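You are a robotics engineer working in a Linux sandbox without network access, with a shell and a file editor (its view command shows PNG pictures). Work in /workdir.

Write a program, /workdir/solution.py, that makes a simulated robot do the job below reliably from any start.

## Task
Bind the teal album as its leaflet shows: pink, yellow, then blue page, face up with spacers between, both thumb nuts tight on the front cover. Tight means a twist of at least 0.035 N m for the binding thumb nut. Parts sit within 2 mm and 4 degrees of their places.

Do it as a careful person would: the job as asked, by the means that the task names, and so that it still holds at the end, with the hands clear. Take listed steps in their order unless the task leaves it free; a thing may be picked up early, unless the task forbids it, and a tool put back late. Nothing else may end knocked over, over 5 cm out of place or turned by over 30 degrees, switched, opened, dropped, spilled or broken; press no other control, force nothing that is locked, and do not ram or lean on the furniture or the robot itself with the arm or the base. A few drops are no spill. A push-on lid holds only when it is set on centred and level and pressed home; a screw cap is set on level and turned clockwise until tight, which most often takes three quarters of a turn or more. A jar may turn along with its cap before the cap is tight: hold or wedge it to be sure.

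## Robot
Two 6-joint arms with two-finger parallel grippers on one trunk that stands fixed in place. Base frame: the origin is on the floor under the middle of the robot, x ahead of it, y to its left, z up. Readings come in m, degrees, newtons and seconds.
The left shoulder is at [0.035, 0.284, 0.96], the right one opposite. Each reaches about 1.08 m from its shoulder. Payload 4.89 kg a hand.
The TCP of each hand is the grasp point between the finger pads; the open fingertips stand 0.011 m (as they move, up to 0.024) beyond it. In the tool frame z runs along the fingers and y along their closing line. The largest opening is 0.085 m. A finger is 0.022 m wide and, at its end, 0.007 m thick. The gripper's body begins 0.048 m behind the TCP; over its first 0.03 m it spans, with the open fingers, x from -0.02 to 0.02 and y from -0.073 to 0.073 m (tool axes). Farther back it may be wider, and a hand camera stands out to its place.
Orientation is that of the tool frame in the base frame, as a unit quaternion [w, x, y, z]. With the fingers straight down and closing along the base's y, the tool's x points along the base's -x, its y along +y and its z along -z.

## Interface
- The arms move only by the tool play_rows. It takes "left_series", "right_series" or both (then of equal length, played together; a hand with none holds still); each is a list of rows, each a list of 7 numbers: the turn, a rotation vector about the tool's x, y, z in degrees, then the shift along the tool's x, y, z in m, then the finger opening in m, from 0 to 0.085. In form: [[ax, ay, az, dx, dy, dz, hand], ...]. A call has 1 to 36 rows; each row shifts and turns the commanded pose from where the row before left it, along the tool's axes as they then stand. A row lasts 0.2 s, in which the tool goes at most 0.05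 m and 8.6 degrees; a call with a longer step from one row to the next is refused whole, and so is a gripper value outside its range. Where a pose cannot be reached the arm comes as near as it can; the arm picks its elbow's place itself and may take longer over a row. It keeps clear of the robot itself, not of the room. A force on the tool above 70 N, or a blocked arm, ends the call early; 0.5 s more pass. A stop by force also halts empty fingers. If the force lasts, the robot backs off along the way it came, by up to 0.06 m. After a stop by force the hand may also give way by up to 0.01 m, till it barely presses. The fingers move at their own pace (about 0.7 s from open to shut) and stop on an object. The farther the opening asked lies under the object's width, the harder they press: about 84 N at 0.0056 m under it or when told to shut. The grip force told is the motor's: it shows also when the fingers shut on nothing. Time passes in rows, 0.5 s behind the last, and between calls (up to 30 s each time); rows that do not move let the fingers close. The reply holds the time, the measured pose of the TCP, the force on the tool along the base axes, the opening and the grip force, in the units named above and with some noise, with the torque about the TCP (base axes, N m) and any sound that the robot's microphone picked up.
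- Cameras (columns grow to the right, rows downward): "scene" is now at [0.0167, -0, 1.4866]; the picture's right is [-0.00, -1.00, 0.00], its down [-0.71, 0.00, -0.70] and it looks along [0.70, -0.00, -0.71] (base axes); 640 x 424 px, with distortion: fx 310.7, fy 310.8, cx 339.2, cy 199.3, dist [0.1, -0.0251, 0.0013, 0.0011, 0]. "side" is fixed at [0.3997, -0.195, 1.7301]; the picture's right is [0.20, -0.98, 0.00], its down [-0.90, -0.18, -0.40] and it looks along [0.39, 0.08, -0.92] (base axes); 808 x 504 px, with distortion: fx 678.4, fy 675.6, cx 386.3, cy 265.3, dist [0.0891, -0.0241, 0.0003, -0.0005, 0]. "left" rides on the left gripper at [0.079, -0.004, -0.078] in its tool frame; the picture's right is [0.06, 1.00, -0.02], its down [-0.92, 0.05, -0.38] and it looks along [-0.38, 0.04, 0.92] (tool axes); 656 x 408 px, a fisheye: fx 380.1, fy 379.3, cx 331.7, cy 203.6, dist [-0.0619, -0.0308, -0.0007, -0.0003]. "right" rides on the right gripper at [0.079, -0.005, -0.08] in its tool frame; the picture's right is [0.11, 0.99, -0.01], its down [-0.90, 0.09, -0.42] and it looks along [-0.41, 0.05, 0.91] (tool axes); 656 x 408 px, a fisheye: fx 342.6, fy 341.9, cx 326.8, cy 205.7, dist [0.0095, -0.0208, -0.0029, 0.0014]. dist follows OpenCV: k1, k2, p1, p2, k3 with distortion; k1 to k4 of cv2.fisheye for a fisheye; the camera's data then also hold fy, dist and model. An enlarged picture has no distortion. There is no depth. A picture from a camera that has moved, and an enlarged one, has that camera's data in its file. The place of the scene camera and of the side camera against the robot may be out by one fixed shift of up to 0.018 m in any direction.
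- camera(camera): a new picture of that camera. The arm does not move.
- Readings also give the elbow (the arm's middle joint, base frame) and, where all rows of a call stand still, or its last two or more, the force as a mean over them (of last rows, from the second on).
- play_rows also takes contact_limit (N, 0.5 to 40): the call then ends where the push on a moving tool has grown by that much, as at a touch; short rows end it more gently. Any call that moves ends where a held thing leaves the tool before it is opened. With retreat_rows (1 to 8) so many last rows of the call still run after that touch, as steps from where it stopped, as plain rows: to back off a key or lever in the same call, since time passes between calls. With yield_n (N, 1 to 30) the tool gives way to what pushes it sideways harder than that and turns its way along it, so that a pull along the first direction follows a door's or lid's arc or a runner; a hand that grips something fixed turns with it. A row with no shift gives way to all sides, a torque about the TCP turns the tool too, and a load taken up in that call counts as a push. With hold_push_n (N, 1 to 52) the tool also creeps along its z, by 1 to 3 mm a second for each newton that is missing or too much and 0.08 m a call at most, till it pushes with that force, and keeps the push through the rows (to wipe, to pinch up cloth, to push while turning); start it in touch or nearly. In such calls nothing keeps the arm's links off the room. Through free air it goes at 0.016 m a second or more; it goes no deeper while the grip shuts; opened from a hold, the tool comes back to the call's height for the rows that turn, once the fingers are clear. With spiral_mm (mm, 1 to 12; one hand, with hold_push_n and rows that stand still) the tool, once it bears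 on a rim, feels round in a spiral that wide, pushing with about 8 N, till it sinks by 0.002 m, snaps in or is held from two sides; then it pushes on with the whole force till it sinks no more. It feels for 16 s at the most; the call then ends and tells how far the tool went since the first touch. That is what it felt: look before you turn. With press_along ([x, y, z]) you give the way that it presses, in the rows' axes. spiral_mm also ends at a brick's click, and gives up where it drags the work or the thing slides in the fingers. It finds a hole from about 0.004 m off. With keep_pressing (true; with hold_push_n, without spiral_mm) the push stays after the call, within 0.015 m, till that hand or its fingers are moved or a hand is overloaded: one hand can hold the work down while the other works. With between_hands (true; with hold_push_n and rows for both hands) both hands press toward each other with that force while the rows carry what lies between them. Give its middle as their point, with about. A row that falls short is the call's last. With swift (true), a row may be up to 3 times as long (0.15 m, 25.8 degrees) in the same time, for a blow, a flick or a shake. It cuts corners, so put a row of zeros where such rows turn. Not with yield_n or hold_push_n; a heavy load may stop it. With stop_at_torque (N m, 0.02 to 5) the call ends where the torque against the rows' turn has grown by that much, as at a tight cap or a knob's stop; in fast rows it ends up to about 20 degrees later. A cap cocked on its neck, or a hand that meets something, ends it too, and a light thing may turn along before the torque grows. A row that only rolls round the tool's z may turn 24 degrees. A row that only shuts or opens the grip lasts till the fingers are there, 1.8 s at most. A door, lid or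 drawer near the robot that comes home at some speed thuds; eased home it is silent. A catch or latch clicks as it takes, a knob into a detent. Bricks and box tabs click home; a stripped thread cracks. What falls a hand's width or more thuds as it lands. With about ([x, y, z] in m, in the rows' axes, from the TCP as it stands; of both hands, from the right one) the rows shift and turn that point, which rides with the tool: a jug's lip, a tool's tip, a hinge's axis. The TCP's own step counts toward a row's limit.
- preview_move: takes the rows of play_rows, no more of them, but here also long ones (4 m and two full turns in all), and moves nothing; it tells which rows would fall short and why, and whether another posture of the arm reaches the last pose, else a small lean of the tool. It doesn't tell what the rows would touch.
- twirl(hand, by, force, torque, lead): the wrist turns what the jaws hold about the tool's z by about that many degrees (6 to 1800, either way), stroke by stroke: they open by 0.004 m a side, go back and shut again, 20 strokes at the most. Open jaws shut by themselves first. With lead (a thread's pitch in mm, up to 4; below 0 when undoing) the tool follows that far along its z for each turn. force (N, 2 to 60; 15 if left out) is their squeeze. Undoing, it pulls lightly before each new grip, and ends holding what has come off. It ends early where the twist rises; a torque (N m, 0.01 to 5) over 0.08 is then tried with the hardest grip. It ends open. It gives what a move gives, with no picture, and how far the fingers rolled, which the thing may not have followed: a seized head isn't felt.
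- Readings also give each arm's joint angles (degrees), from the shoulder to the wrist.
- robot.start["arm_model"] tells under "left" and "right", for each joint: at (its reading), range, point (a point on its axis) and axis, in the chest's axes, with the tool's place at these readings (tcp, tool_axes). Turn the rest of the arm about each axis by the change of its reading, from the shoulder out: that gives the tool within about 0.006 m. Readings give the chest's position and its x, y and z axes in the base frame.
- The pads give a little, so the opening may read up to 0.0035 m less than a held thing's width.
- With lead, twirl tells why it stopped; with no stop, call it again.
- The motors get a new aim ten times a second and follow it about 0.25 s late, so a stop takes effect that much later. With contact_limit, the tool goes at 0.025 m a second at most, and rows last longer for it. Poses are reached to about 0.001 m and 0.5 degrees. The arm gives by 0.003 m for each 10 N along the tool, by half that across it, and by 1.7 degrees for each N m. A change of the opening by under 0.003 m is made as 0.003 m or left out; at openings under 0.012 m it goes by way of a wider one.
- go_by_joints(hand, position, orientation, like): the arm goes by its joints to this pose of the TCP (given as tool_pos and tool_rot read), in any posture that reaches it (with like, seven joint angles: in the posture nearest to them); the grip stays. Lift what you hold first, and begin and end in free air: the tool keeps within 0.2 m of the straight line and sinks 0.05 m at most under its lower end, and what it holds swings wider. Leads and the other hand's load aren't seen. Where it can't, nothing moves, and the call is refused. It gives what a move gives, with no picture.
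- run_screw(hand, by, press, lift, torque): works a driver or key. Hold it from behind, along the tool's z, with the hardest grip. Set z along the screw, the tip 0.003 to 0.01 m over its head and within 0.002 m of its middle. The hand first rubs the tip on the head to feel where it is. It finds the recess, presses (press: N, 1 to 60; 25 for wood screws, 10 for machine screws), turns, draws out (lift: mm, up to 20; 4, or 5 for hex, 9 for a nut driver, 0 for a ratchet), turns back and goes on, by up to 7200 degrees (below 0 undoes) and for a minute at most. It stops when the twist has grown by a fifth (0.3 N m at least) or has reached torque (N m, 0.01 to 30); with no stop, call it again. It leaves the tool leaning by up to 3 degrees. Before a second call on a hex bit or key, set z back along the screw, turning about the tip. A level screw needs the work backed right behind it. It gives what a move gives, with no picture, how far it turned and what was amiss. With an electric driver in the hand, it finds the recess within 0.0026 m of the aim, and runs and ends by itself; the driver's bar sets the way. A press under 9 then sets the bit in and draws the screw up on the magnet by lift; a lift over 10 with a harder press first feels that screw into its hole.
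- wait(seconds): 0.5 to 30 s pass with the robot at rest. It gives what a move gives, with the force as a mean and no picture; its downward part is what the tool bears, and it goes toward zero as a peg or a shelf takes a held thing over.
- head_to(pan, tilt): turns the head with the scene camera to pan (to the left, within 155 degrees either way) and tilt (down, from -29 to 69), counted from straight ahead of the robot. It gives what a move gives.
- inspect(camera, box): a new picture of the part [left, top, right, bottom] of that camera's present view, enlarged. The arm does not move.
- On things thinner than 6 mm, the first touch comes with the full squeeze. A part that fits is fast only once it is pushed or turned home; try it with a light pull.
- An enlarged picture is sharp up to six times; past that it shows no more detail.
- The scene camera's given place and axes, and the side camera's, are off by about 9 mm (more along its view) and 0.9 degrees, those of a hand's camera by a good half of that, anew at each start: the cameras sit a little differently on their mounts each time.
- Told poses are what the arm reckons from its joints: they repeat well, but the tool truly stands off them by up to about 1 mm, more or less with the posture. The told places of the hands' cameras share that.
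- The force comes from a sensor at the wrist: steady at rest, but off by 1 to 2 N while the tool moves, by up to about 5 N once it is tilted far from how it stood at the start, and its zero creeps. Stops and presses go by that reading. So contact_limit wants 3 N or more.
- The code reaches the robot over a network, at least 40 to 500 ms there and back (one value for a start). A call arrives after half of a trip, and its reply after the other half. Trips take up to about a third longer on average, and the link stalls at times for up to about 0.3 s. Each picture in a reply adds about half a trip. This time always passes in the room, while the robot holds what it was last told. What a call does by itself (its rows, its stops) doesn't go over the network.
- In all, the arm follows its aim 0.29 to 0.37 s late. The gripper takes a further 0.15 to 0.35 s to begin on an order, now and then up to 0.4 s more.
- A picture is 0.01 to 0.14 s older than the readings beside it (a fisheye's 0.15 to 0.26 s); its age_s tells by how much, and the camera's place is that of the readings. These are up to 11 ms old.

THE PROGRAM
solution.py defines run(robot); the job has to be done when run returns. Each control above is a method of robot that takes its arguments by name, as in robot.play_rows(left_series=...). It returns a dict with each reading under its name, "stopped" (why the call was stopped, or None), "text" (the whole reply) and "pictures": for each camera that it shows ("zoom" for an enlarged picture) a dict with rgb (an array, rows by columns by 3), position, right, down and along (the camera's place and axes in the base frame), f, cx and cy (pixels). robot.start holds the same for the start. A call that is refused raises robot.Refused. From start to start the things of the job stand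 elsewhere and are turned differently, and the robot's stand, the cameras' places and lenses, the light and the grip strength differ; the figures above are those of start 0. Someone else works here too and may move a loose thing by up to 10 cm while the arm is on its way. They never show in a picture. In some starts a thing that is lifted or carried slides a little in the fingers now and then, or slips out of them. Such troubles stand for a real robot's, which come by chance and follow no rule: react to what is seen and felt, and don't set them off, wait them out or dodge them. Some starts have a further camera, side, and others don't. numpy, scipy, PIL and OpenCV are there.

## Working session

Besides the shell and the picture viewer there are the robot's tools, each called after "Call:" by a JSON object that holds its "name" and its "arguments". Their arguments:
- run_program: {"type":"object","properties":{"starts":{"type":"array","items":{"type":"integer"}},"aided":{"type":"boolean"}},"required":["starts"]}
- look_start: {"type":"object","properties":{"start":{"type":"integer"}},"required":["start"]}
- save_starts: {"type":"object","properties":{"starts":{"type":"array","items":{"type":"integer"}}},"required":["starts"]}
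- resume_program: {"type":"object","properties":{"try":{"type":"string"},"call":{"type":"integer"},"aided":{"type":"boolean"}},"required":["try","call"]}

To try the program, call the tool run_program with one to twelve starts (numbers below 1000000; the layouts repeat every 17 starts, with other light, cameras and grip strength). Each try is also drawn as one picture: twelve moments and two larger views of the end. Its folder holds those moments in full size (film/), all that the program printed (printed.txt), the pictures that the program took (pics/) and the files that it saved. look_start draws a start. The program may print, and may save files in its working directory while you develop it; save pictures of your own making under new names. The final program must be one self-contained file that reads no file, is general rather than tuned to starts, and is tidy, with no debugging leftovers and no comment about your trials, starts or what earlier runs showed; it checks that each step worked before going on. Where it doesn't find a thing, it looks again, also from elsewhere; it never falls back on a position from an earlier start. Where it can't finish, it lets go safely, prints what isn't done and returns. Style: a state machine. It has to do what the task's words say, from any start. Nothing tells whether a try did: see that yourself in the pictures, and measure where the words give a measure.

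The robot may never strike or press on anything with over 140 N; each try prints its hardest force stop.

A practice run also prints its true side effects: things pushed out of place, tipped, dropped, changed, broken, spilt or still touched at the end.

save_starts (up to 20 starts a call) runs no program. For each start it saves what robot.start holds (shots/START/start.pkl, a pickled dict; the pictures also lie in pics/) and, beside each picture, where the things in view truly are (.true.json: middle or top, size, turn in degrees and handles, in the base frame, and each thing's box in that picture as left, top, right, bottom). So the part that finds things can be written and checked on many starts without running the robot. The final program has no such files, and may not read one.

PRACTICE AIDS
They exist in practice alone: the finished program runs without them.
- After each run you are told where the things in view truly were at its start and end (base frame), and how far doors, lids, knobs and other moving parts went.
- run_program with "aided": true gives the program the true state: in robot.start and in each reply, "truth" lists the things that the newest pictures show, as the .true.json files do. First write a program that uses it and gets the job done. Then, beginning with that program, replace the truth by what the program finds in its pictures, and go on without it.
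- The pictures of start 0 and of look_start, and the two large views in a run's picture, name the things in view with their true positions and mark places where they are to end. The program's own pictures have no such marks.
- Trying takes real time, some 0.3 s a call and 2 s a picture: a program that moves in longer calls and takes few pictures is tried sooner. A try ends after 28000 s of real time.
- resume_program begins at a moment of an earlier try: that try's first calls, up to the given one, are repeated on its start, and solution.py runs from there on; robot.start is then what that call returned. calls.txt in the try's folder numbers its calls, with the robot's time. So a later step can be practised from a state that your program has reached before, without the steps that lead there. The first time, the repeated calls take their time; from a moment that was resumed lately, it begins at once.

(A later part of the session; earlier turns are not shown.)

```bash
cd /workdir && cat src/50_arm* src/60_bench* dev/build.sh dev/tail.py dev/common.py
```

```text
# ---------------------------------------------------------------- arms

def fingertip_reach(width):
    """How far the fingertips stand beyond the TCP at this opening."""
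    return float(np.interp(width, [0, 0.017, 0.03, 0.045, 0.06, 0.085],
                           [0.0238, 0.0238, 0.0231, 0.0213, 0.0186, 0.0107]))


def fingertips(opening, reach):
    """Points all over the ends of both fingers, in the tool frame."""
    return np.array([(x, side * (opening / 2 + y), reach) for x in np.linspace(-0.011, 0.011, 7)
                     for y in (0, 0.0035, 0.007) for side in (1, -1)])


def finger_hulls(width):
    """Convex point sets in the tool frame that enclose the fingers and their links."""
    tip, inner = fingertip_reach(width), width / 2
    pad = box_corners((-0.012, inner - 0.001, tip - 0.04), (0.012, inner + 0.009, tip + 0.001))
    back = np.vstack([box_corners((-0.009, inner, tip - 0.04), (0.009, inner + 0.015, tip - 0.017)),
                      box_corners((-0.015, inner, tip - 0.06), (0.015, inner + 0.024, tip - 0.036))])
    links = np.vstack([box_corners((-0.021, inner + 0.001, tip - 0.06), (0.021, inner + 0.034, tip - 0.037)),
                       box_corners((-0.021, 0.003, -0.085), (0.021, 0.07, -0.07))])
    return [hull * (1, side, 1) for hull in (pad, back, links) for side in (1, -1)]


class Arm:
    """One arm with its gripper and hand camera."""

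    def __init__(self, robot, side):
        self.robot, self.side = robot, side
        self._read(robot.start)
        self.aim = self.pose
        self.opening = min(self.width, MAX_OPENING)
        self.lens = View(robot.start["pictures"].get(side) or robot.camera(camera=side)["pictures"][side])
        self._mounts = [self.pose.inverse() @ self.lens.told]
        self.camera_told = self._mounts[0]
        self.forget_calibration()
        self._measure_links(robot.start["arm_model"][side], robot.start["chest position"])

    def forget_calibration(self):
        self.camera_error, self.colour_cast, self.calibrated = Pose(), np.ones(3), False

    def _measure_links(self, model, chest):
        pan, shoulder, _, elbow, wrist, bend, _ = np.array(model["point"]) + chest
        across, along = unit(model["axis"][1]), np.array(model["tool_axes"][2])
        tcp = np.array(model["tcp"]) + chest
        self.base = pan
        self.hand_length = (tcp - bend) @ along
        centre = tcp - self.hand_length * along
        self.side_offset = (centre - pan) @ across
        self.wrist_length = norm(centre - bend)
        self.upper_arm = norm(np.cross(elbow - shoulder, across))
        self.forearm = norm(np.cross(wrist - elbow, across))
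        self.roll_limit = model["range"][6][1] - 3

    def _read(self, reply):
        w, x, y, z = reply[self.side + "_tool_rot"]
        self.pose = Pose(Rotation.from_quat([x, y, z, w]).as_matrix(), reply[self.side + "_tool_pos"])
        self.width = reply[self.side + "_gripper_width"]
        self.force = np.array(reply.get(self.side + "_mean force") or reply[self.side + "_ft_force"])
        self.torque = np.array(reply[self.side + "_wrist_torque"])
        self.squeeze = reply[self.side + "_grip_force"]
        self.reply = reply

    @property
    def camera(self):
        """The hand camera in the tool frame."""
        return self.camera_told @ self.camera_error

    # -- reach

    def _wrist(self, p, along):
        """The wrist's centre, the axis of its bend and the forearm's end for a tool at p."""
        centre = p - self.hand_length * along
        out = centre - self.base
        lean = np.degrees(np.arcsin(np.clip(self.side_offset / norm(out[:2]), -1, 1)))
        across = level(bearing(out) - lean + 90)
        bend = unit(np.cross(along, across))
        return centre, bend, centre - self.wrist_length * bend - self.side_offset * across

    def roll(self, pose):
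        """The last joint's angle at this pose, counted about the tool's z."""
        _, bend, _ = self._wrist(pose.p, pose.R[:, 2])
        return -bearing(pose.R.T @ -bend)

    def with_roll(self, p, along, roll):
        _, bend, _ = self._wrist(p, along)
        return Pose(np.column_stack([-bend, np.cross(along, -bend), along]) @ turn(UP, roll), p)

    def reaches(self, pose):
        _, _, end = self._wrist(pose.p, pose.R[:, 2])
        out = end - self.base
        return (norm(out[:2]) > 0.17 and 0.22 < norm(out) < self.upper_arm + self.forearm - 0.006
                and abs(self.roll(pose)) < self.roll_limit)

    def drawn_in(self, pose):
        """The pose, moved toward the shoulder if it lies beyond the arm's length."""
        _, _, end = self._wrist(pose.p, pose.R[:, 2])
        excess = norm(end - self.base) - (self.upper_arm + self.forearm - 0.006)
        return pose.shifted(-level(bearing(end - self.base)) * max(0, 1.15 * excess))

    def body(self, pose):
        """Spheres (centres, radii) round the hand, its camera and the wrist."""
        centre, bend, end = self._wrist(pose.p, pose.R[:, 2])
        hand = pose([self.camera_told.p + (0.004, 0, -0.012), (0, 0.04, -0.05), (0, -0.04, -0.05), (0, 0, -0.12)])
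        wrist = [centre, centre - self.wrist_length * bend, end]
        return np.vstack([hand, wrist]), np.array([0.032, 0.025, 0.025, 0.045, 0.065, 0.065, 0.07])

    # -- motion

    def play(self, poses, rest=0, **options):
        """Run through these poses, a row each. Returns why the arm stopped early, or None."""
        poses = list(poses) + [None] * rest
        for first in range(0, len(poses), MAX_ROWS):
            rows, last = [], self.aim
            for pose in poses[first:first + MAX_ROWS]:
                # The controller rounds each row, so what is cut off is carried into the next one.
                step = last.inverse() @ (pose or last)
                spin, shift = Rotation.from_matrix(step.R).as_rotvec(degrees=True).round(2), step.p.round(4)
                rows.append([*spin.tolist(), *shift.tolist(), float(self.opening)])
                last = last @ Pose.from_vector([*np.radians(spin), *shift])
            self._read(self.robot.play_rows(**{self.side + "_series": rows}, **options))
            stopped = self.reply["stopped"]
            if stopped or norm(self.pose.p - last.p) > 0.005 + GIVE * norm(self.force):
                self._resume_from(self.aim, last)
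                return stopped or "fell short"
            self.aim = last
        return None

    def reconcile(self):
        """In free air, draw the reckoned aim toward the measured pose."""
        miss = Rotation.from_matrix(self.pose.R @ self.aim.R.T).as_rotvec()
        self.aim = Pose(Rotation.from_rotvec(0.25 * miss).as_matrix() @ self.aim.R, (self.aim.p + self.pose.p) / 2)

    def _resume_from(self, start, end):
        """After an early stop the commanded pose lies on the way, as far along as the tool got."""
        way = end.p - start.p
        on_way = start.p + way * ((self.pose.p - start.p) @ way) / max(way @ way, 1e-12)
        straight = start.angle_to(end) < 0.3 and norm(on_way - self.pose.p) < 0.002
        self.aim = Pose(end.R, on_way) if straight else self.pose

    def path(self, start, end, step=0.04):
        """Poses on a straight line, rolling the way round that the last joint allows."""
        a, b = start.R[:, 2], end.R[:, 2]
        roll_a, roll_b = self.roll(start), self.roll(end)
        count = int(max(norm(end.p - start.p) / step, start.angle_to(end) / 8)) + 1
        while True:
            poses = [self.with_roll(start.p + t * (end.p - start.p), unit(a + t * (b - a)),
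                                    roll_a + t * (roll_b - roll_a)) for t in np.linspace(0, 1, count + 1)]
            if all(p.angle_to(q) < 8.4 for p, q in zip(poses, poses[1:])):
                return poses[1:]
            count += 1

    def move(self, *targets, step=0.04, rest=0, **options):
        poses, last = [], self.aim
        for target in targets:
            if norm(target.p - last.p) > 1e-5 or last.angle_to(target) > 1e-3:
                poses += self.path(last, target, step)
                last = target
        return self.play(poses, rest, **options)

    def feel(self, direction, length, row, limit=4):
        """Go straight, in rows of about this length, until a touch."""
        steps = np.linspace(0, length, int(abs(length) / row) + 2)[1:]
        return self.play([self.aim.shifted(direction * s) for s in steps], contact_limit=limit)

    def rub(self, pivot, radius, depth):
        """Sink by `depth` while stroking to and fro through the middle, each time in a new direction."""
        start, poses = self.aim, []
        for k in range(1, 33):
            sway = np.sin(np.pi * k / 2)
            R = turn(UP, 0.6 * sway * (k // 4 % 3 - 1))
            poses.append(Pose(R @ start.R, pivot + R @ (start.p - pivot)).shifted(
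                radius * sway * level(68 * (k // 4)) - UP * depth * k / 32))
        return self.play(poses, rest=3)

    def spin(self, roll, row, pivot=None, **options):
        """Turn the hand to this roll about the tool's z, or about a line beside it through `pivot`."""
        axis = self.aim if pivot is None else Pose(self.aim.R, pivot)
        by = roll - self.roll(self.aim)
        angles = np.linspace(0, by, int(abs(by) / row) + 2)[1:]
        return self.play([axis @ Pose(turn(UP, a)) @ axis.inverse() @ self.aim for a in angles], **options)

    def pressing(self, force):
        """The shift of the aim that makes a propped hand press straight down; the arm splays as it gives."""
        return (0.0005 + force * GIVE) * (0.17 * level(bearing(self.base - self.aim.p)) - UP)

    def settle(self, target, way_in):
        """Come to a pose through free air in two straight stages, each correcting the one before."""
        for share in (1, 0.5, 0):
            stopped = self.move(target.shifted(-share * way_in), step=0.015, rest=1 if share else 3)
            if stopped:
                return stopped
            self.reconcile()
        return None

    def set_opening(self, opening):
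        self.opening = float(np.clip(opening, 0, MAX_OPENING))
        self.play([], rest=4)

    # -- looking

    def snap(self, box):
        picture = self.robot.inspect(camera=self.side, box=[int(v) for v in box])["pictures"]["zoom"]
        if not self.calibrated:
            self._mounts.append(self.pose.inverse() @ View(picture).told)
            self.camera_told = Pose(Rotation.from_matrix([m.R for m in self._mounts]).mean().as_matrix(),
                                    np.median([m.p for m in self._mounts], 0))
        return View(picture, self)

    def look(self, points, margin=0.0):
        """An enlarged picture that takes in these points, with a margin in metres round them."""
        local = (self.pose @ self.camera).inverse()(np.reshape(points, (-1, 3)))
        depth = np.maximum(local[:, 2:], 0.02)
        flat = np.clip(np.vstack([(local[:, :2] + s * margin) / depth for s in (-1, 1)]), -1.1, 1.1)
        low, high = flat.min(0), flat.max(0)
        middle, half = (low + high) / 2, (high - low).max() / 2
        # The enlargement is always square, so a flat box through its middle asks for all of it.
        ends = self.lens.pixels(np.array([[middle[0] - half, middle[1], 1], [middle[0] + half, middle[1], 1]]))
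        left, right = np.clip(ends[:, 0], [0, 24], self.lens.size[0] - np.array([24, 0]))
        row = np.clip(ends[:, 1].mean(), 12, self.lens.size[1] - 12)
        return self.snap([left, row - 12, max(right + 1, left + 24), row + 12])

    def viewpoint(self, target, distance, heading, slant=15, side_slant=0, raised=5, aside=0):
        """The tool pose at which the camera sees the target from this bearing, slant and distance,
        `raised` degrees above the middle of its picture and `aside` degrees to the right."""
        sight = self.camera.R @ turn((1, 0, 0), raised) @ turn((0, 1, 0), aside) @ UP
        R = pointing_down(heading) @ turn((1, 0, 0), side_slant) @ turn((0, 1, 0), -slant) @ swing(sight, UP)
        return Pose(R, target - R @ (self.camera.p + distance * sight))


# ---------------------------------------------------------------- the work place

class Bench:
    """What is known of the work place. The mat's frame lies on its top, with y away from the robot;
    the album's frame is that of the back cover."""

    def __init__(self, kit, mat, mat_size, album):
        self.kit, self.mat, self.mat_size, self.album = kit, mat, mat_size, album
        self.parts = []
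        self.fitted = []

    def stack(self, extra=()):
        """The parts on the posts, from the back cover up, and on them any `extra` kinds."""
        parts = [Part(self.kit[BACK], self.album)]
        for kind in [*self.fitted, *extra]:
            if kind != NUT:
                parts.append(Part(self.kit[kind], parts[-1].pose.shifted(UP * self.kit[kind].thickness)))
        return parts

    def seat(self, kind):
        """Where the next part of this kind belongs."""
        if kind != NUT:
            return self.stack([kind])[-1].pose
        return self.nut_seat(self.fitted.count(NUT))

    def nut_seat(self, index):
        return self.stack()[-1].pose @ Pose(None, self.kit[FRONT].holes[1 - index] + UP * self.kit[NUT].thickness)

    @property
    def tip_height(self):
        return self.album.p[2] + self.kit.post_height

    def is_fitted(self, part):
        """Whether something that was seen is one of the parts on the posts."""
        holes = self.album.inverse()(part.pose(part.shape.holes))[:, None, :2]
        return part.kind in self.fitted and norm(holes - self.kit.tips[:, :2]).min(1).max() < 0.014

    def _blocks(self, ignored):
        """Everything that stands up from the table, as (frame of its top, low corner, high corner)."""
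        yield self.mat, -self.mat_size / 2, self.mat_size / 2
        for tip in self.album(self.kit.tips):
            yield Pose(None, tip), np.full(2, -0.003), np.full(2, 0.003)
        for part in self.parts + self.stack()[-2:]:
            if part is not ignored:
                yield part.pose, part.shape.low, part.shape.high
                if part.shape.handle.any():
                    knob = np.array([26 if part.kind == FRONT else 16, 15]) * self.kit.mm
                    yield part.pose @ Pose(None, part.shape.handle), -knob, knob

    def heights(self, points, ignored=None, margin=0.001):
        """The height of the highest thing within `margin` of each point, seen from above."""
        heights = np.full(len(points), self.mat.p[2] - MAT_THICKNESS)
        for frame, low, high in self._blocks(ignored):
            local = frame.inverse()(points)[:, :2]
            nearest = np.clip(local, low, high)
            top = frame.p[2] + nearest @ frame.R[2, :2]
            heights = np.where(norm(local - nearest) <= margin, np.maximum(heights, top), heights)
        return heights

    @property
    def leaflet_normal(self):
        return self.mat.R @ turn((1, 0, 0), 90 - LEAFLET_LEAN) @ UP

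    def leaflet_room(self, centres, radii):
< truncated lines 298-327 >
...n(UP, yaw), spot)
                levels = [self.heights(centred(footprint), margin=margin) for margin in (0, 0.012)]
                if np.abs(np.array(levels) - self.mat.p[2]).max() < 0.0005:
                    yield centred @ Pose(None, -shape.middle)


def measure_bench(views, cover, overview, mat_outline, cover_outline):
    """The bench, from calibrated views of the back cover and the scene camera's outlines; None without posts."""
    cover, size, _ = next(filter(None, (cover_dots(view, cover) for view in views)))
    cover, size = fit_rectangle(views, cover, size, (0.003, 0.0015, 0.001))
    kit = Kit(size.sum() * 132 / 232)
    ways = [frame @ Pose(None, -kit[BACK].middle) for frame in (cover, cover @ HALF_TURN)]
    album = next((way for view in views for way in ways if find_posts(view, kit, way, 0.004)), None)
    if album is None:
        return None
    height = cover.p[2] - kit[BACK].thickness
    offset = cover.p - enclosing_rectangle(overview.on_level(cover_outline, cover.p[2]))[0].p
    mat, mat_size = enclosing_rectangle(overview.on_level(mat_outline, height) + offset)
    return Bench(kit, mat if mat.R[:, 1] @ mat.p > 0 else mat @ HALF_TURN, mat_size, album)


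# ---------------------------------------------------------------- planning grasps

Grasp = namedtuple("Grasp", "arm hold width opening twist name")
Grasp.__doc__ = "hold is the part's pose in the tool frame before the jaws close; they then turn it by twist."


def hover_pose(bench, shape, seat, hold):
    """The tool pose that holds a part just over the tips of the posts."""
    return seat.at_height(bench.tip_height + shape.thickness + HOVER) @ hold.inverse()


def turning_height(shape, seat):
    """The height of the TCP at which the fingers turn a nut and stay clear of the cover."""
    return seat.p[2] - shape.thickness + 0.004 + fingertip_reach(0)


def sighting_pose(bench, shape, hover, side=-1):
    """A tool pose near `hover` from which the camera sees the posts beside the held part."""
    forward, across = level(hover.yaw), bench.album.R[:, 0]
    shifts = {SPACER: 0.047 * side * across - 0.022 * forward, NUT: -0.025 * forward}
    return hover.shifted(shifts.get(shape.kind, 0.025 * across) + 0.006 * UP)


def plan_seat(bench, arm, shape, hold):
    """The part's seat, turned so that this arm can fit it as it is held; None if it needs a new grip."""
    sights = hold.inverse()(arm.camera.p) - shape.holes
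    if max(angle_between(sight, UP) for sight in sights) > 58:
        return None
    if shape.kind == NUT:
        fit, yaws = angle_between(hold.R[:, 2], -UP) < 4 and abs(hold.p[0]) < 0.0015, range(0, 360, 30)
    elif shape.kind == SPACER:
        fit, yaws = abs(hold.inverse()(UP * fingertip_reach(0))[1]) < 0.018 and abs(hold.R[1, 0]) > 0.99, (0, 180)
    else:
        fit, yaws = hold.R[0, 0] < -0.7, (0,)
    options = []
    for yaw in yaws if fit else ():
        seat = bench.seat(shape.kind) @ Pose(turn(UP, yaw))
        hover = hover_pose(bench, shape, seat, hold)
        poses = (seat @ hold.inverse(), hover, sighting_pose(bench, shape, hover))
        if all(bench.admits(arm, pose) for pose in poses) and abs(arm.roll(hover)) < arm.roll_limit - 6:
            options.append((abs(arm.roll(hover)), seat))
    return min(options, key=lambda option: option[0])[1] if options else None


def grasp_choices(shape):
    """Ways to hold a part, as (cost, bearing of the camera, width, pitch, shift, twist, gap at each jaw)."""
    spacer = shape.kind == SPACER
    pitches = [sign * p for p in (5, 10, 15, 20, 27, 35, 45, 55) for sign in (1, -1)] + [0]
    shifts = (0, 0.012, -0.012, 0.024, -0.024, 0.036, -0.036) if spacer else (0,)
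    twists = (0, 12, -12, 25, -25, 40, -40, 55, -55) if spacer else (0,)
    for (closing, width), side, pitch, shift, twist, gap in itertools.product(
            shape.grips, (90, 270), pitches, shifts, twists, (0.004, 0.002)):
        heading = closing + side
        cost = abs(pitch) / 10 + abs(shift) / 0.012 + abs(twist) / 5 + 3 * (twist != 0) + (gap < 0.003)
        if shape.knob:
            cost += angle_between(level(heading), level(180)) / 20
        if abs(shift) < 0.03 or abs(twist) < 20:
            yield cost, heading, width, pitch, shift, twist, gap


def gripping_pose(shape, heading, width, pitch, shift):
    """The tool in the part's frame, with the fingertips just above the foot of the handle."""
    dip = np.sin(np.radians(pitch))
    anchor = np.array([-np.clip(0.02 * dip, -0.006, 0.006), 0, fingertip_reach(width)])
    clearance = {SPACER: 0.0013, NUT: 0.0025}.get(shape.kind, 0.0008)
    height = clearance + (0.011 - abs(anchor[0])) * abs(dip) - shape.handle_height
    R = pointing_down(heading) @ turn((0, 1, 0), pitch)
    return Pose(R, shape.handle + (0, shift, height) - R @ anchor)


def plan_grasp(bench, arms, part, failed=()):
    """The cheapest grasp of a part, as (cost, Grasp). The names of grasps that `failed` cost extra."""
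    shape, normal = part.shape, part.pose.R[:, 2]
    best = (np.inf, None)
    for base_cost, heading, width, pitch, shift, twist, gap in sorted(grasp_choices(shape)):
        if base_cost > best[0]:
            break
        slope = np.radians(abs(twist))
        opening = width / np.cos(slope) + 0.026 * np.tan(slope) + 2 * gap
        pose = part.pose @ gripping_pose(shape, heading + twist, width, pitch, shift)
        for arm in arms:
            if not (arm.reaches(pose) and arm.reaches(pose.shifted(normal * APPROACH))):
                continue
            tips = pose(np.vstack([fingertips(w, fingertip_reach(w)) for w in (opening, (opening + width) / 2, width)]))
            shallow = max(0, (bench.heights(tips, part) - tips[:, 2]).max() - 0.0003) / normal[2]
            raised = pose.shifted(normal * shallow)
            if shallow > shape.handle_height - 0.0018 or bench.table_room(*arm.body(raised)) < 0.003:
                continue
            grasp = Grasp(arm, raised.inverse() @ part.pose, width, opening, twist, (arm.side, heading, shift, twist))
            cost = (base_cost + (shallow / 0.0015) ** 2 + abs(arm.roll(raised)) / 150 + 3 * list(failed).count(grasp.name)
                    + 2 * norm(pose.p - arm.base) + 400 * max(0, 0.005 - bench.leaflet_room(*arm.body(raised))))
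            if cost < best[0] and (twist or plan_seat(bench, arm, shape, grasp.hold) is None):
                cost += 5
            if cost < best[0]:
                best = (cost, grasp)
    return best
#!/bin/bash
# build.sh [final] | build.sh resume RUN CALL [experiment.py]
cd /workdir; cat src/*.py > solution.py
[ "$1" = final ] || cat dev/tail.py >> solution.py
if [ "$1" = resume ]; then python3 - "$2" "$3" >> solution.py <<'P'
import sys,pickle,base64,zlib
s=[s for s in pickle.load(open(f'/workdir/runs/{sys.argv[1]}/log.pkl','rb'))['states'] if s[0]==int(sys.argv[2])][-1]
print('_RESUME =',repr((s[1],base64.b64encode(zlib.compress(s[2])).decode())))
P
[ -n "$4" ] && cat "$4" >> solution.py; fi
python3 -m py_compile solution.py && wc solution.py; rm -rf __pycache__


# ---- dev wrapper
import pickle, traceback, time as _time, base64, io, zlib
class _Rec:
    def __init__(s, robot):
        s._r = robot; s.start = robot.start; s.Refused = robot.Refused; s.log = []; s.notes = []
    def __getattr__(s, name):
        if name.startswith('_'): raise AttributeError(name)
        def call(**kw):
            try: r = getattr(s._r, name)(**kw)
            except s.Refused as e:
                s.log.append((name, kw, str(e))); s.notes.append(f'   #{len(s.log)} REFUSED {e}'); raise
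            q = dict(r); q['pictures'] = {k: {a: b for a, b in p.items() if a != 'rgb'} for k, p in (r.get('pictures') or {}).items()}
            s.log.append((name, kw, q))
            if r.get('stopped') or name == 'twirl': s.notes.append(f'   #{len(s.log)} {r["stopped"]}'[:110])
            for l in r['text'].split('\n'):
                if 'sound' in l or 'heard' in l: s.notes.append(f'   #{len(s.log)} {l}')
            return r
        return call
def _freeze(o):
    class P(pickle.Pickler):
        def persistent_id(s, x):
            if isinstance(x, _Rec): return 'robot'
            if isinstance(x, np.ndarray) and x.size > 100000: return 'big'
            if isinstance(x, type) and x.__name__ in ('Job','Arm','Pose','Bench','Kit','Shape','Part','Edges','View'): return x.__name__
    b = io.BytesIO(); P(b, 2).dump(o); return b.getvalue()
def _thaw(b, robot):
    class U(pickle.Unpickler):
        def persistent_load(s, k): return robot if k == 'robot' else None if k == 'big' else globals()[k]
    return U(io.BytesIO(b)).load()
_RESUME = None
_EXPERIMENT = None
def run(robot):
    R = _Rec(robot); states = []
    import builtins
    def _print(*a):
        R.notes.append('   > ' + ' '.join(map(str, a)))
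        if str(a[0])[:1].isupper(): builtins.print(*a)
    globals()['print'] = _print
    try:
        if _RESUME:
            job = _thaw(zlib.decompress(base64.b64decode(_RESUME[1])), R); state = State[_RESUME[0]]
            states.append((0, state.name, _freeze(job)))
            if _EXPERIMENT: state = _EXPERIMENT(job) or State.END
        else:
            job = Job(R); state = State.ORIENT
        while state is not State.END:
            states.append((len(R.log), state.name, _freeze(job)))
            a = job.arm
            R.notes.append('#%d t%.0f cpu%.0f %s %s %s' % (len(R.log), max(x.reply['clock'] for x in job.arms), _time.process_time(), state.name, job.wanted, a.side + ' w%.1f F%s' % (a.width * 1e3, a.force) if a else '')
                + (' hold %s tilt %.1f' % ((job.hold.p * 1e3).round(1), 180 - job.hold.tilt) if job.hold else '') + (' album %s %.1f' % ((job.bench.album.p * 1e3).round(1), job.bench.album.yaw) if state.name in ('THREAD', 'MOUNT', 'SURVEY', 'FINISH') else ''))
            state = job.step(state)
    except Exception:
        print(traceback.format_exc()[-900:])
    finally:
        open('notes.txt', 'w').write('\n'.join(R.notes) + '\n')
        st = dict(robot.start); st['pictures'] = {k: {a: (b if a != 'rgb' else np.shape(b)) for a, b in p.items()} for k, p in (st.get('pictures') or {}).items()}
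        pickle.dump(dict(start=st, log=R.log, states=states), open('log.pkl', 'wb'))
import glob,pickle,sys,types,time
import numpy as np
np.set_printoptions(suppress=True,linewidth=200,precision=4)
for f in sorted(glob.glob('/workdir/src/*.py')): exec(compile(open(f).read(),f,'exec'))
DATA=sorted(glob.glob('/workdir/runs/00[67]_*/data.pkl'),key=lambda f:int(f.split('start')[1].split('/')[0]))
class FakeRobot:
    def __init__(s,start): s.start=start
def load(f,cal=True):
    d=pickle.load(open(f,'rb')); d['n']=int(f.split('start')[1].split('/')[0])
    d['arms']={s:Arm(FakeRobot(d['start']),s) for s in('left','right')}
    for s,a in d['arms'].items():
        a.camera_told=Pose(*d['mount'][s])
    if cal:
        d['cal']=pickle.load(open(f.replace('data.pkl','cal.pkl'),'rb'))
        for s,c in d['cal'].items(): d['arms'][s].camera_error=Pose(*c['err'])
    d['th']=lambda n:[t for t in d['truth'] if n in t['name']]
    b=d['th']('back cover')[0]; d['F']=Pose(turn(UP,b['yaw']),[*b['centre'][:2],b['foot_top_z'][0]])
    def views(tag,side=None):
        o=[]
        for s in d['shots']:
            if s['tag'].startswith(tag) and side in(None,s['cam']):
                a=d['arms'].get(s['cam'])
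                if a: a.width=s['width']
                v=View(s['pic'],a); v.shot=s; o.append(v)
        return o
    d['views']=views
    if cal:
        for s in d['cal']:
            v=views('cal',s)[1];fr,size,_=cover_dots(v,d['F'].at_height(d['cal'][s]['z']))
            d['arms'][s].colour_cast=colour_cast(v,fr,size)
        d['kit']=Kit(0.128*{3:.9998,5:.9949,7:.9829,9:.9504,11:.9942,12:.9462,13:1.0009,15:.9984,19:.949}[d['n']])
        d['zm']=d['cal']['right']['z']-0.003
    return d
def bgr(x): return np.ascontiguousarray(np.clip(x,0,255).astype(np.uint8)[...,::-1])
def sheet_of(ims,cols,out='/workdir/dev/m.png',size=None):
    if size: ims=[cv2.resize(i,None,fx=size/max(i.shape[:2]),fy=size/max(i.shape[:2]),interpolation=cv2.INTER_AREA) for i in ims]
    h=max(i.shape[0] for i in ims);w=max(i.shape[1] for i in ims);rows=(len(ims)+cols-1)//cols
    M=np.zeros((rows*h,cols*w,3),np.uint8)
    for k,i in enumerate(ims):
        r,c=divmod(k,cols);M[r*h:r*h+i.shape[0],c*w:c*w+i.shape[1]]=i if i.ndim==3 else i[...,None]
    cv2.imwrite(out,M)
def label(im,t):
    cv2.putText(im,t,(3,14),0,0.5,(0,0,0),3);cv2.putText(im,t,(3,14),0,0.5,(255,255,255),1);return im
def dots(im,px,c=(0,0,255),r=1):
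    for p in np.reshape(px,(-1,2)):
        if np.all(np.abs(p)<5000): cv2.circle(im,tuple(np.round(p*16).astype(int)),int(r*16),c,-1,cv2.LINE_AA,4)
    return im
exec(open('/workdir/dev/tail.py').read())
class Run:
    def __init__(s,name):
        s.dir=glob.glob(f'/workdir/runs/{name}')[0];d=pickle.load(open(s.dir+'/log.pkl','rb'));s.log=d['log'];s.states=d['states'];s.start=d['start']
        s.name=s.dir.split('/')[-1]
        fs=sorted((f for f in glob.glob(s.dir+'/pics/*.png') if not f.split('/')[-1].startswith('000')),key=lambda f:int(f.split('/')[-1].split('_')[0]))
        s.files={}
        for cam in ('zoom','scene'):
            calls=[k+1 for k,l in enumerate(s.log) if isinstance(l[2],dict) and cam in l[2]['pictures']]
            s.files.update(zip(calls[::-1],[f for f in fs if cam in f][::-1]))
    def state(s,call): return [x for x in s.states if x[0]<call][-1]
    def job(s,call,after=False):
        x=[x for x in s.states if x[0]>=call] if after else None
        return _thaw((x[0] if x else s.state(call))[2],None)
    def view(s,call):
        n,kw,r=s.log[call-1];j=s.job(call);a={x.side:x for x in j.arms}.get(kw.get('camera'))
        if a: a._read([l[2] for l in s.log[:call] if 'left_tool_rot' in l[2]][-1])
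        p=dict(r['pictures'].get('zoom') or r['pictures']['scene']);p['rgb']=cv2.imread(s.files[call])[...,::-1]
        v=View(p,a);v.job=j;v.arm=a;v.call=call;v.state=s.state(call)[1];return v
    def views(s,state=None): return [s.view(c) for c in sorted(s.files) if state in (None,s.state(c)[1])]
    def show(s,a,b):
        for k in range(a,b+1):
            n,kw,r=s.log[k-1]
            if isinstance(r,str): print(k,n,r);continue
            side=kw.get('hand') or ('left' if 'left_series' in kw else 'right' if 'right_series' in kw else None)
            if side: print(k,n,len(kw.get(side+'_series',[])),{a:b for a,b in kw.items() if 'series' not in a and a!='hand'},'t',r['clock'],r[side+'_tool_pos'],'F',r[side+'_ft_force'],'T',r[side+'_wrist_torque'],'w',r[side+'_gripper_width'],r[side+'_grip_force'],(r['stopped'] or '')[:60])
def annotate(v,*things):
    im=bgr(v.rgb);cs,_=cv2.findContours(1-v.clear,cv2.RETR_LIST,cv2.CHAIN_APPROX_NONE);cv2.drawContours(im,cs,-1,(0,160,255),1)
    for t in things: dots(im,v.project(t.pose(t.shape.edges.points) if isinstance(t,Part) else t))
    return label(im,f'#{v.call} {v.state}')
```

```bash
cd /workdir && sed -n 60,100p src/60_bench*; cat src/10_geometry* src/20_view* src/25_fit* src/28_kit*
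```

```text
        return heights

    @property
    def leaflet_normal(self):
        return self.mat.R @ turn((1, 0, 0), 90 - LEAFLET_LEAN) @ UP

    def leaflet_room(self, centres, radii):
        """The gap between spheres and the space behind the mat in which the leaflet leans."""
        foot = self.mat((0, self.mat_size[1] / 2 + 0.005, -MAT_THICKNESS))
        beside = np.abs((centres - foot) @ self.mat.R[:, 0]) - 0.45 * self.mat_size[0]
        return (np.maximum((centres - foot) @ self.leaflet_normal, beside) - radii).min()

    def table_room(self, centres, radii):
        return (centres[:, 2] - radii - self.heights(centres, margin=0.7 * radii)).min()

    def admits(self, arm, pose):
        """Whether the arm reaches this pose with room for its hand."""
        return arm.reaches(pose) and min(self.leaflet_room(*arm.body(pose)), self.table_room(*arm.body(pose))) > 0.003

    def roll_range(self, arm, pose):
        """How far the hand can roll either way from this pose."""
        ends = []
        for way in (-1, 1):
            rolls = np.linspace(arm.roll(pose), way * 150, 20)
            free = [self.admits(arm, arm.with_roll(pose.p, pose.R[:, 2], roll)) for roll in rolls[1:]]
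            ends.append(rolls[(free + [False]).index(False)])
        return ends

    def free_places(self, shape):
        """Poses on the mat at which this part would lie with room round it, nearest to the robot first."""
        rim = shape.outline.points[::3]
        footprint = np.vstack([rim, (rim + shape.middle) / 2]) - shape.middle
        spots = [self.mat((x, y, shape.thickness))
                 for x in np.arange(-0.28, 0.29, 0.02) for y in np.arange(-0.1, 0.07, 0.02)]
        for spot in sorted(spots, key=lambda p: norm(p - self.album.p) + 0.5 * norm(p[:2])):
            for yaw in (0, 180, 90, -90):
                centred = Pose(self.mat.R @ turn(UP, yaw), spot)
                levels = [self.heights(centred(footprint), margin=margin) for margin in (0, 0.012)]
                if np.abs(np.array(levels) - self.mat.p[2]).max() < 0.0005:
                    yield centred @ Pose(None, -shape.middle)



# ---------------------------------------------------------------- geometry

def unit(v):
    v = np.asarray(v, float)
    return v / np.linalg.norm(v, axis=-1, keepdims=True)


def norm(v):
    return np.linalg.norm(v, axis=-1)


def bearing(v):
    return np.degrees(np.arctan2(v[1], v[0]))


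def level(degrees):
    """The horizontal unit vector with this bearing."""
    return np.array([np.cos(np.radians(degrees)), np.sin(np.radians(degrees)), 0.0])


def angle_between(a, b):
    return np.degrees(np.arccos(np.clip(unit(a) @ unit(b), -1, 1)))


def turn(axis, degrees):
    return Rotation.from_rotvec(unit(axis) * degrees, degrees=True).as_matrix()


def swing(a, b):
    """The smallest rotation that takes direction a to direction b."""
    axis = np.cross(a, b)
    return np.eye(3) if norm(axis) < 1e-9 else turn(axis, angle_between(a, b))


def pointing_down(heading):
    """Tool axes with the fingers down and the hand camera toward this bearing."""
    x = level(heading)
    return np.column_stack([x, np.cross(x, UP), -UP])


def box_corners(low, high):
    return np.array(list(itertools.product(*zip(low, high))), float)


class Pose:
    """A rigid transform: R holds the axes as columns, p is the origin."""

    def __init__(self, R=None, p=(0, 0, 0)):
        self.R = np.eye(3) if R is None else np.array(R, float)
        self.p = np.array(p, float)

    @staticmethod
    def from_vector(v):
        return Pose(Rotation.from_rotvec(v[:3]).as_matrix(), v[3:6])

    def __matmul__(self, other):
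        return Pose(self.R @ other.R, self(other.p))

    def __call__(self, points):
        return np.asarray(points, float) @ self.R.T + self.p

    def inverse(self):
        return Pose(self.R.T, -self.R.T @ self.p)

    def shifted(self, by):
        return Pose(self.R, self.p + by)

    def at_height(self, z):
        return Pose(self.R, [self.p[0], self.p[1], z])

    def levelled(self):
        return Pose(swing(self.R[:, 2], UP) @ self.R, self.p)

    def angle_to(self, other):
        return np.degrees(Rotation.from_matrix(self.R.T @ other.R).magnitude())

    @property
    def tilt(self):
        return angle_between(self.R[:, 2], UP)

    @property
    def yaw(self):
        return bearing(self.R[:, 0])


HALF_TURN = Pose(turn(UP, 180))


# ---------------------------------------------------------------- pictures

class View:
    """A picture with its camera. A hand camera's view also knows its arm."""

    def __init__(self, picture, arm=None):
        self.rgb = np.asarray(picture["rgb"], np.float32)
        axes = np.column_stack([picture["right"], picture["down"], picture["along"]])
        self.told = Pose(Rotation.from_matrix(axes).as_matrix(), picture["position"])
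        self.focal = np.array([picture["f"], picture.get("fy", picture["f"])], float)
        self.centre = np.array([picture["cx"], picture["cy"]], float)
        self.model = picture.get("model")
        self.dist = picture.get("dist")
        self.size = np.array(self.rgb.shape[1::-1])
        self.clear = np.ones(self.rgb.shape[:2], np.uint8)
        self.pose = self.told
        self.tool = None
        self.cast = np.ones(3)
        if arm is not None:
            self.recalibrated(arm)
            self._mask_fingers(arm.width)

    def recalibrated(self, arm):
        self.pose = self.told @ arm.camera_error
        self.tool = self.told @ arm.camera_told.inverse()
        self.cast = arm.colour_cast
        return self

    def _mask_fingers(self, width):
        for corners in finger_hulls(width):
            outline = cv2.convexHull(np.clip(self.project(self.tool(corners)), -2e4, 2e4).astype(np.int32))
            cv2.fillConvexPoly(self.clear, outline, 0)

    def without_thin_lines(self):
        view = copy.copy(self)
        view.rgb = cv2.morphologyEx(self.rgb, cv2.MORPH_OPEN, np.ones((5, 5), np.uint8))
        return view

    def pixels(self, local):
        """Pixels of points that are given in the camera's own axes."""
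        xy = local[..., :2] / np.maximum(local[..., 2:], 1e-4)
        r = np.maximum(norm(xy), 1e-9)[..., None]
        if self.model == "fisheye":
            a = np.arctan(r)
            xy = xy / r * a * (1 + sum(k * a ** (2 * i + 2) for i, k in enumerate(self.dist)))
        elif self.dist is not None:
            r2 = np.minimum(r * r, 2.5)
            xy = xy * (1 + self.dist[0] * r2 + self.dist[1] * r2 * r2)
        return xy * self.focal + self.centre

    def project(self, points):
        return self.pixels((np.asarray(points, float) - self.pose.p) @ self.pose.R)

    def rays(self, pixels):
        """Directions in the base frame, for any picture but a whole fisheye's."""
        seen = (np.asarray(pixels, float) - self.centre) / self.focal
        xy = seen
        if self.dist is not None:
            for _ in range(8):
                r2 = norm(xy)[..., None] ** 2
                xy = seen / (1 + self.dist[0] * r2 + self.dist[1] * r2 * r2)
        return unit(np.concatenate([xy, np.ones_like(xy[..., :1])], -1)) @ self.pose.R.T

    def on_level(self, pixels, z):
        rays = self.rays(pixels)
        return self.pose.p + rays * (z - self.pose.p[2]) / rays[..., 2:]

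    def sample(self, points):
        """Colours at a 2-D array of points, and whether each point is in clear view."""
        px = self.project(points).astype(np.float32)
        colours = cv2.remap(self.rgb, px, None, cv2.INTER_LINEAR, borderMode=cv2.BORDER_REPLICATE)
        return colours, cv2.remap(self.clear, px, None, cv2.INTER_NEAREST) > 0

    def pixel_size(self, point):
        return norm(np.asarray(point) - self.pose.p) / self.focal[0]


class Plan:
    """A view redrawn as seen straight onto the x-y plane of a frame."""

    def __init__(self, view, frame, half_size, step):
        self.view, self.frame, self.step = view, frame, step
        self.half = np.round(np.broadcast_to(half_size, 2) / step).astype(int)
        grid = np.stack(np.meshgrid(*(np.arange(2 * n + 1) for n in self.half)), -1)
        self.rgb, self.clear = view.sample(self.points(grid))

    def points(self, pixels):
        xy = (np.asarray(pixels, float) - self.half) * self.step
        return self.frame(np.concatenate([xy, np.zeros_like(xy[..., :1])], -1))

    def pixels(self, points):
        return self.frame.inverse()(points)[..., :2] / self.step + self.half


# ---------------------------------------------------------------- fitting outlines to pictures

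class Edges:
    """Points along the rim of a face, each with the direction that leaves the face."""

    def __init__(self, points, normals):
        self.points, self.normals = np.array(points, float), np.array(normals, float)

    @staticmethod
    def circle(centre, radius, count=32, hole=False):
        spokes = np.array([level(360 * k / count) for k in range(count)])
        return Edges(centre + radius * spokes, -spokes if hole else spokes)

    @staticmethod
    def polygon(corners, spacing=0.002):
        """Corners go anticlockwise."""
        points, normals = [], []
        for a, b in zip(corners, np.roll(corners, -1, 0)):
            for t in np.linspace(0, 1, int(norm(b - a) / spacing) + 2)[1:-1]:
                points.append(a + t * (b - a))
                normals.append(unit(np.cross(b - a, UP)))
        return Edges(points, normals)

    @staticmethod
    def rectangle(x_low, x_high, width, z=0.0, spacing=0.002):
        y = width / 2
        return Edges.polygon(np.array([(x_low, -y, z), (x_high, -y, z), (x_high, y, z), (x_low, y, z)]), spacing)

    def __add__(self, other):
        return Edges(np.vstack([self.points, other.points]), np.vstack([self.normals, other.normals]))


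def trace_edges(view, edges, pose, reach, share=0.35):
    """Walk off the face at each edge point and find the first clear change of colour.

    Returns how far along its normal each change lies (nan for none), and which points are in view."""
    points, normals = pose(edges.points), edges.normals @ pose.R.T
    pixel = view.pixel_size(points.mean(0))
    reach = max(reach, 2.5 * pixel) + 2 * pixel
    offsets = np.arange(-reach, reach, pixel / 2)
    walk = points[:, None] + offsets[:, None] * normals[:, None]
    aside = np.cross(normals, pose.R[:, 2])[:, None] * pixel
    samples = [view.sample(walk + k * aside) for k in (-1, 0, 1)]
    colours = np.sqrt(np.mean([c for c, _ in samples], 0) + 8)
    seen = samples[1][1].all(1)
    slope = norm(ndimage.gaussian_filter1d(colours, 1.5, axis=1, order=1, mode="nearest"))
    least = np.maximum(share * slope.max(1, keepdims=True), max(0.05, 4 * np.percentile(slope, 30)))
    peaks = (slope[:, 1:-1] >= slope[:, :-2]) & (slope[:, 1:-1] > slope[:, 2:]) & (slope[:, 1:-1] > least)
    peaks[:, :2] = peaks[:, -2:] = False
    rows, first = np.arange(len(points)), peaks.argmax(1) + 1
    before, top, after = (slope[rows, first + k] for k in (-1, 0, 1))
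    exact = offsets[first] + pixel / 4 * (after - before) / np.maximum(2 * top - before - after, 1e-6)
    return np.where(peaks.any(1) & seen, exact, np.nan), seen


def fit_edges(views, edges, pose, freedom, reaches=(0.003, 0.0015, 0.0007), share=0.35):
    """Move a pose until its edges lie on those in the pictures.

    freedom: how far the pose is expected to be off, as (tilt, turn in degrees; sideways, height in m)."""
    tilt, spin, side, height = freedom
    spread = np.array([*np.radians([tilt, tilt, spin]), side, side, height])
    middle = pose(edges.points.mean(0))

    def moved(x):
        R = Rotation.from_rotvec(x[:3] * spread[:3]).as_matrix()
        return Pose(R @ pose.R, middle + R @ (pose.p - middle) + x[3:] * spread[3:])

    x = np.zeros(6)
    for reach in reaches:
        now, marks = moved(x), []
        for view in views:
            offsets, _ = trace_edges(view, edges, now, reach, share)
            hit = np.isfinite(offsets)
            points, normals = edges.points[hit], edges.normals[hit]
            along = view.project(now(points + 1e-4 * np.cross(normals, UP))) - view.project(now(points))
            marks.append((view, points, view.project(now(points + offsets[hit, None] * normals)),
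                          unit(along)[:, ::-1] * (1, -1)))

        def gaps(x):
            at = moved(x)
            return np.concatenate([((v.project(at(p)) - px) * n).sum(1) for v, p, px, n in marks])

        for _ in range(6):
            gap = gaps(x)
            if len(gap) < 8:
                return moved(x)
            slopes = np.column_stack([(gaps(x + 1e-3 * e) - gap) / 1e-3 for e in np.eye(6)])
            width = max(1.0, 2.5 * np.median(np.abs(gap)))
            weighted = slopes.T / (1 + (gap / width) ** 2) ** 2 / (2 * width) ** 2
            x = x - np.linalg.solve(weighted @ slopes + np.eye(6), weighted @ gap + x)
    return moved(x)


def edge_support(view, edges, pose, tolerance=0.0004, share=0.35):
    """The share of the edge points in view that lie on an edge, and the share that is in view."""
    tolerance = max(tolerance, 1.2 * view.pixel_size(pose.p))
    offsets, seen = trace_edges(view, edges, pose, 2 * tolerance, share)
    return np.sum(np.abs(offsets) < tolerance) / max(seen.sum(), 1), seen.mean()


def fit_rectangle(views, frame, size, reaches, share=0.35):
    """Adjust the middle, turn and size of a level rectangle at a known height to the pictures."""
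    for reach in reaches:
        edges = Edges.rectangle(-size[0] / 2, size[0] / 2, size[1], spacing=size[0] / 100)
        sides = edges.normals @ np.array([level(a) for a in (0, 90, 180, 270)]).T > 0.9
        effects = np.tile(np.column_stack([sides, np.cross(edges.points, edges.normals)[:, 2]]), (len(views), 1))
        offsets = np.concatenate([trace_edges(view, edges, frame, reach, share)[0] for view in views])
        hit = np.isfinite(offsets)
        x = least_squares(lambda x: np.r_[effects[hit] @ x - offsets[hit], 0.01 * x] / (0.2 * reach),
                          np.zeros(5), loss="cauchy").x
        frame = frame @ Pose(turn(UP, np.degrees(x[4])), [*(x[:2] - x[2:4]) / 2, 0])
        size = size + x[:2] + x[2:4]
    return frame, size


# ---------------------------------------------------------------- the kit

class Shape:
    """One kind of part. Its frame lies on its top face, midway between its holes, with z up,
    y through both holes and x away from the album's spine. `grips` lists the bearings in that
    frame along which the jaws can close on its handle, with the handle's width there."""

    def __init__(self, kind, thickness, low, high, outline, holes, hole_radius, handle, grips, knob=None):
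        self.kind, self.thickness = kind, thickness
        self.low, self.high = np.array(low), np.array(high)
        self.outline, self.knob = outline, knob
        self.holes, self.hole_radius = np.array(holes, float), hole_radius
        self.rims = [Edges.circle(hole, hole_radius, hole=True) for hole in self.holes]
        self.edges = sum(self.rims, outline)
        self.handle, self.grips = np.array(handle, float), grips
        self.handle_height = self.handle[2] or thickness
        self.middle = np.append((self.low + self.high) / 2, 0)
        self.corners = box_corners((*low, -thickness), (*high, 0))


class Kit:
    """The proportions of the album's parts, at the size that the cover is measured to have."""

    def __init__(self, cover_length):
        mm = self.mm = cover_length / 132
        self.pitch, self.post_height, self.thread_length, self.tip_radius = np.array([56, 50, 9, 1.52]) * mm
        holes = np.array([(0, -28, 0), (0, 28, 0)]) * mm
        self.tips = holes + self.post_height * UP
        knob = np.array([58, 0, 8]) * mm

        def sheet(kind, length, width, thickness, knob_edges, grips):
            low, high = np.array([-10, -width / 2]) * mm, np.array([length - 10, width / 2]) * mm
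            return Shape(kind, thickness * mm, low, high, Edges.rectangle(low[0], high[0], width * mm), holes,
                         3 * mm, knob, [(a, w * mm) for a, w in grips], knob_edges)

        def block(length, width):
            return Edges.rectangle(knob[0] - length / 2 * mm, knob[0] + length / 2 * mm, width * mm, knob[2])

        hexagon = Edges.polygon(knob + 15.8 * mm * np.array([level(a) for a in range(0, 360, 60)]))
        any_way = range(0, 180, 10)
        shapes = [
            sheet(PINK, 127, 94, 2, Edges.circle(knob, 13.8 * mm), [(a, 27.6) for a in any_way]),
            sheet(YELLOW, 127, 94, 2, hexagon, [(a, 27.4) for a in (30, 90, 150)]),
            sheet(BLUE, 127, 94, 2, block(24, 24), [(0, 24), (90, 24)]),
            sheet(FRONT, 132, 100, 3, block(52, 26), [(0, 52), (90, 26)]),
            sheet(BACK, 132, 100, 3, None, []),
            Shape(SPACER, 8 * mm, (-9 * mm, -47 * mm), (9 * mm, 47 * mm),
                  Edges.rectangle(-9 * mm, 9 * mm, 94 * mm, spacing=0.0015), holes, 3 * mm, (0, 0, 0), [(0, 18 * mm)]),
            Shape(NUT, 11 * mm, (-8 * mm, -8 * mm), (8 * mm, 8 * mm), Edges.circle(np.zeros(3), 7.9 * mm, 47),
                  [(0, 0, 0)], 2.6 * mm, (0, 0, 0), [(a, 16 * mm) for a in any_way]),
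        ]
        self.shapes = {shape.kind: shape for shape in shapes}

    def __getitem__(self, kind):
        return self.shapes[kind]


class Part:
    """A part as last seen."""

    def __init__(self, shape, pose, score=1.0):
        self.shape, self.pose, self.score = shape, pose, score

    @property
    def kind(self):
        return self.shape.kind

    @property
    def middle(self):
        return self.pose(self.shape.middle)

    def settled(self):
        """The part, taken to lie level if it nearly does."""
        if self.pose.tilt > 2.5:
            return self
        pose = self.pose.levelled()
        return Part(self.shape, pose.shifted(self.middle - pose(self.shape.middle)), self.score)
```

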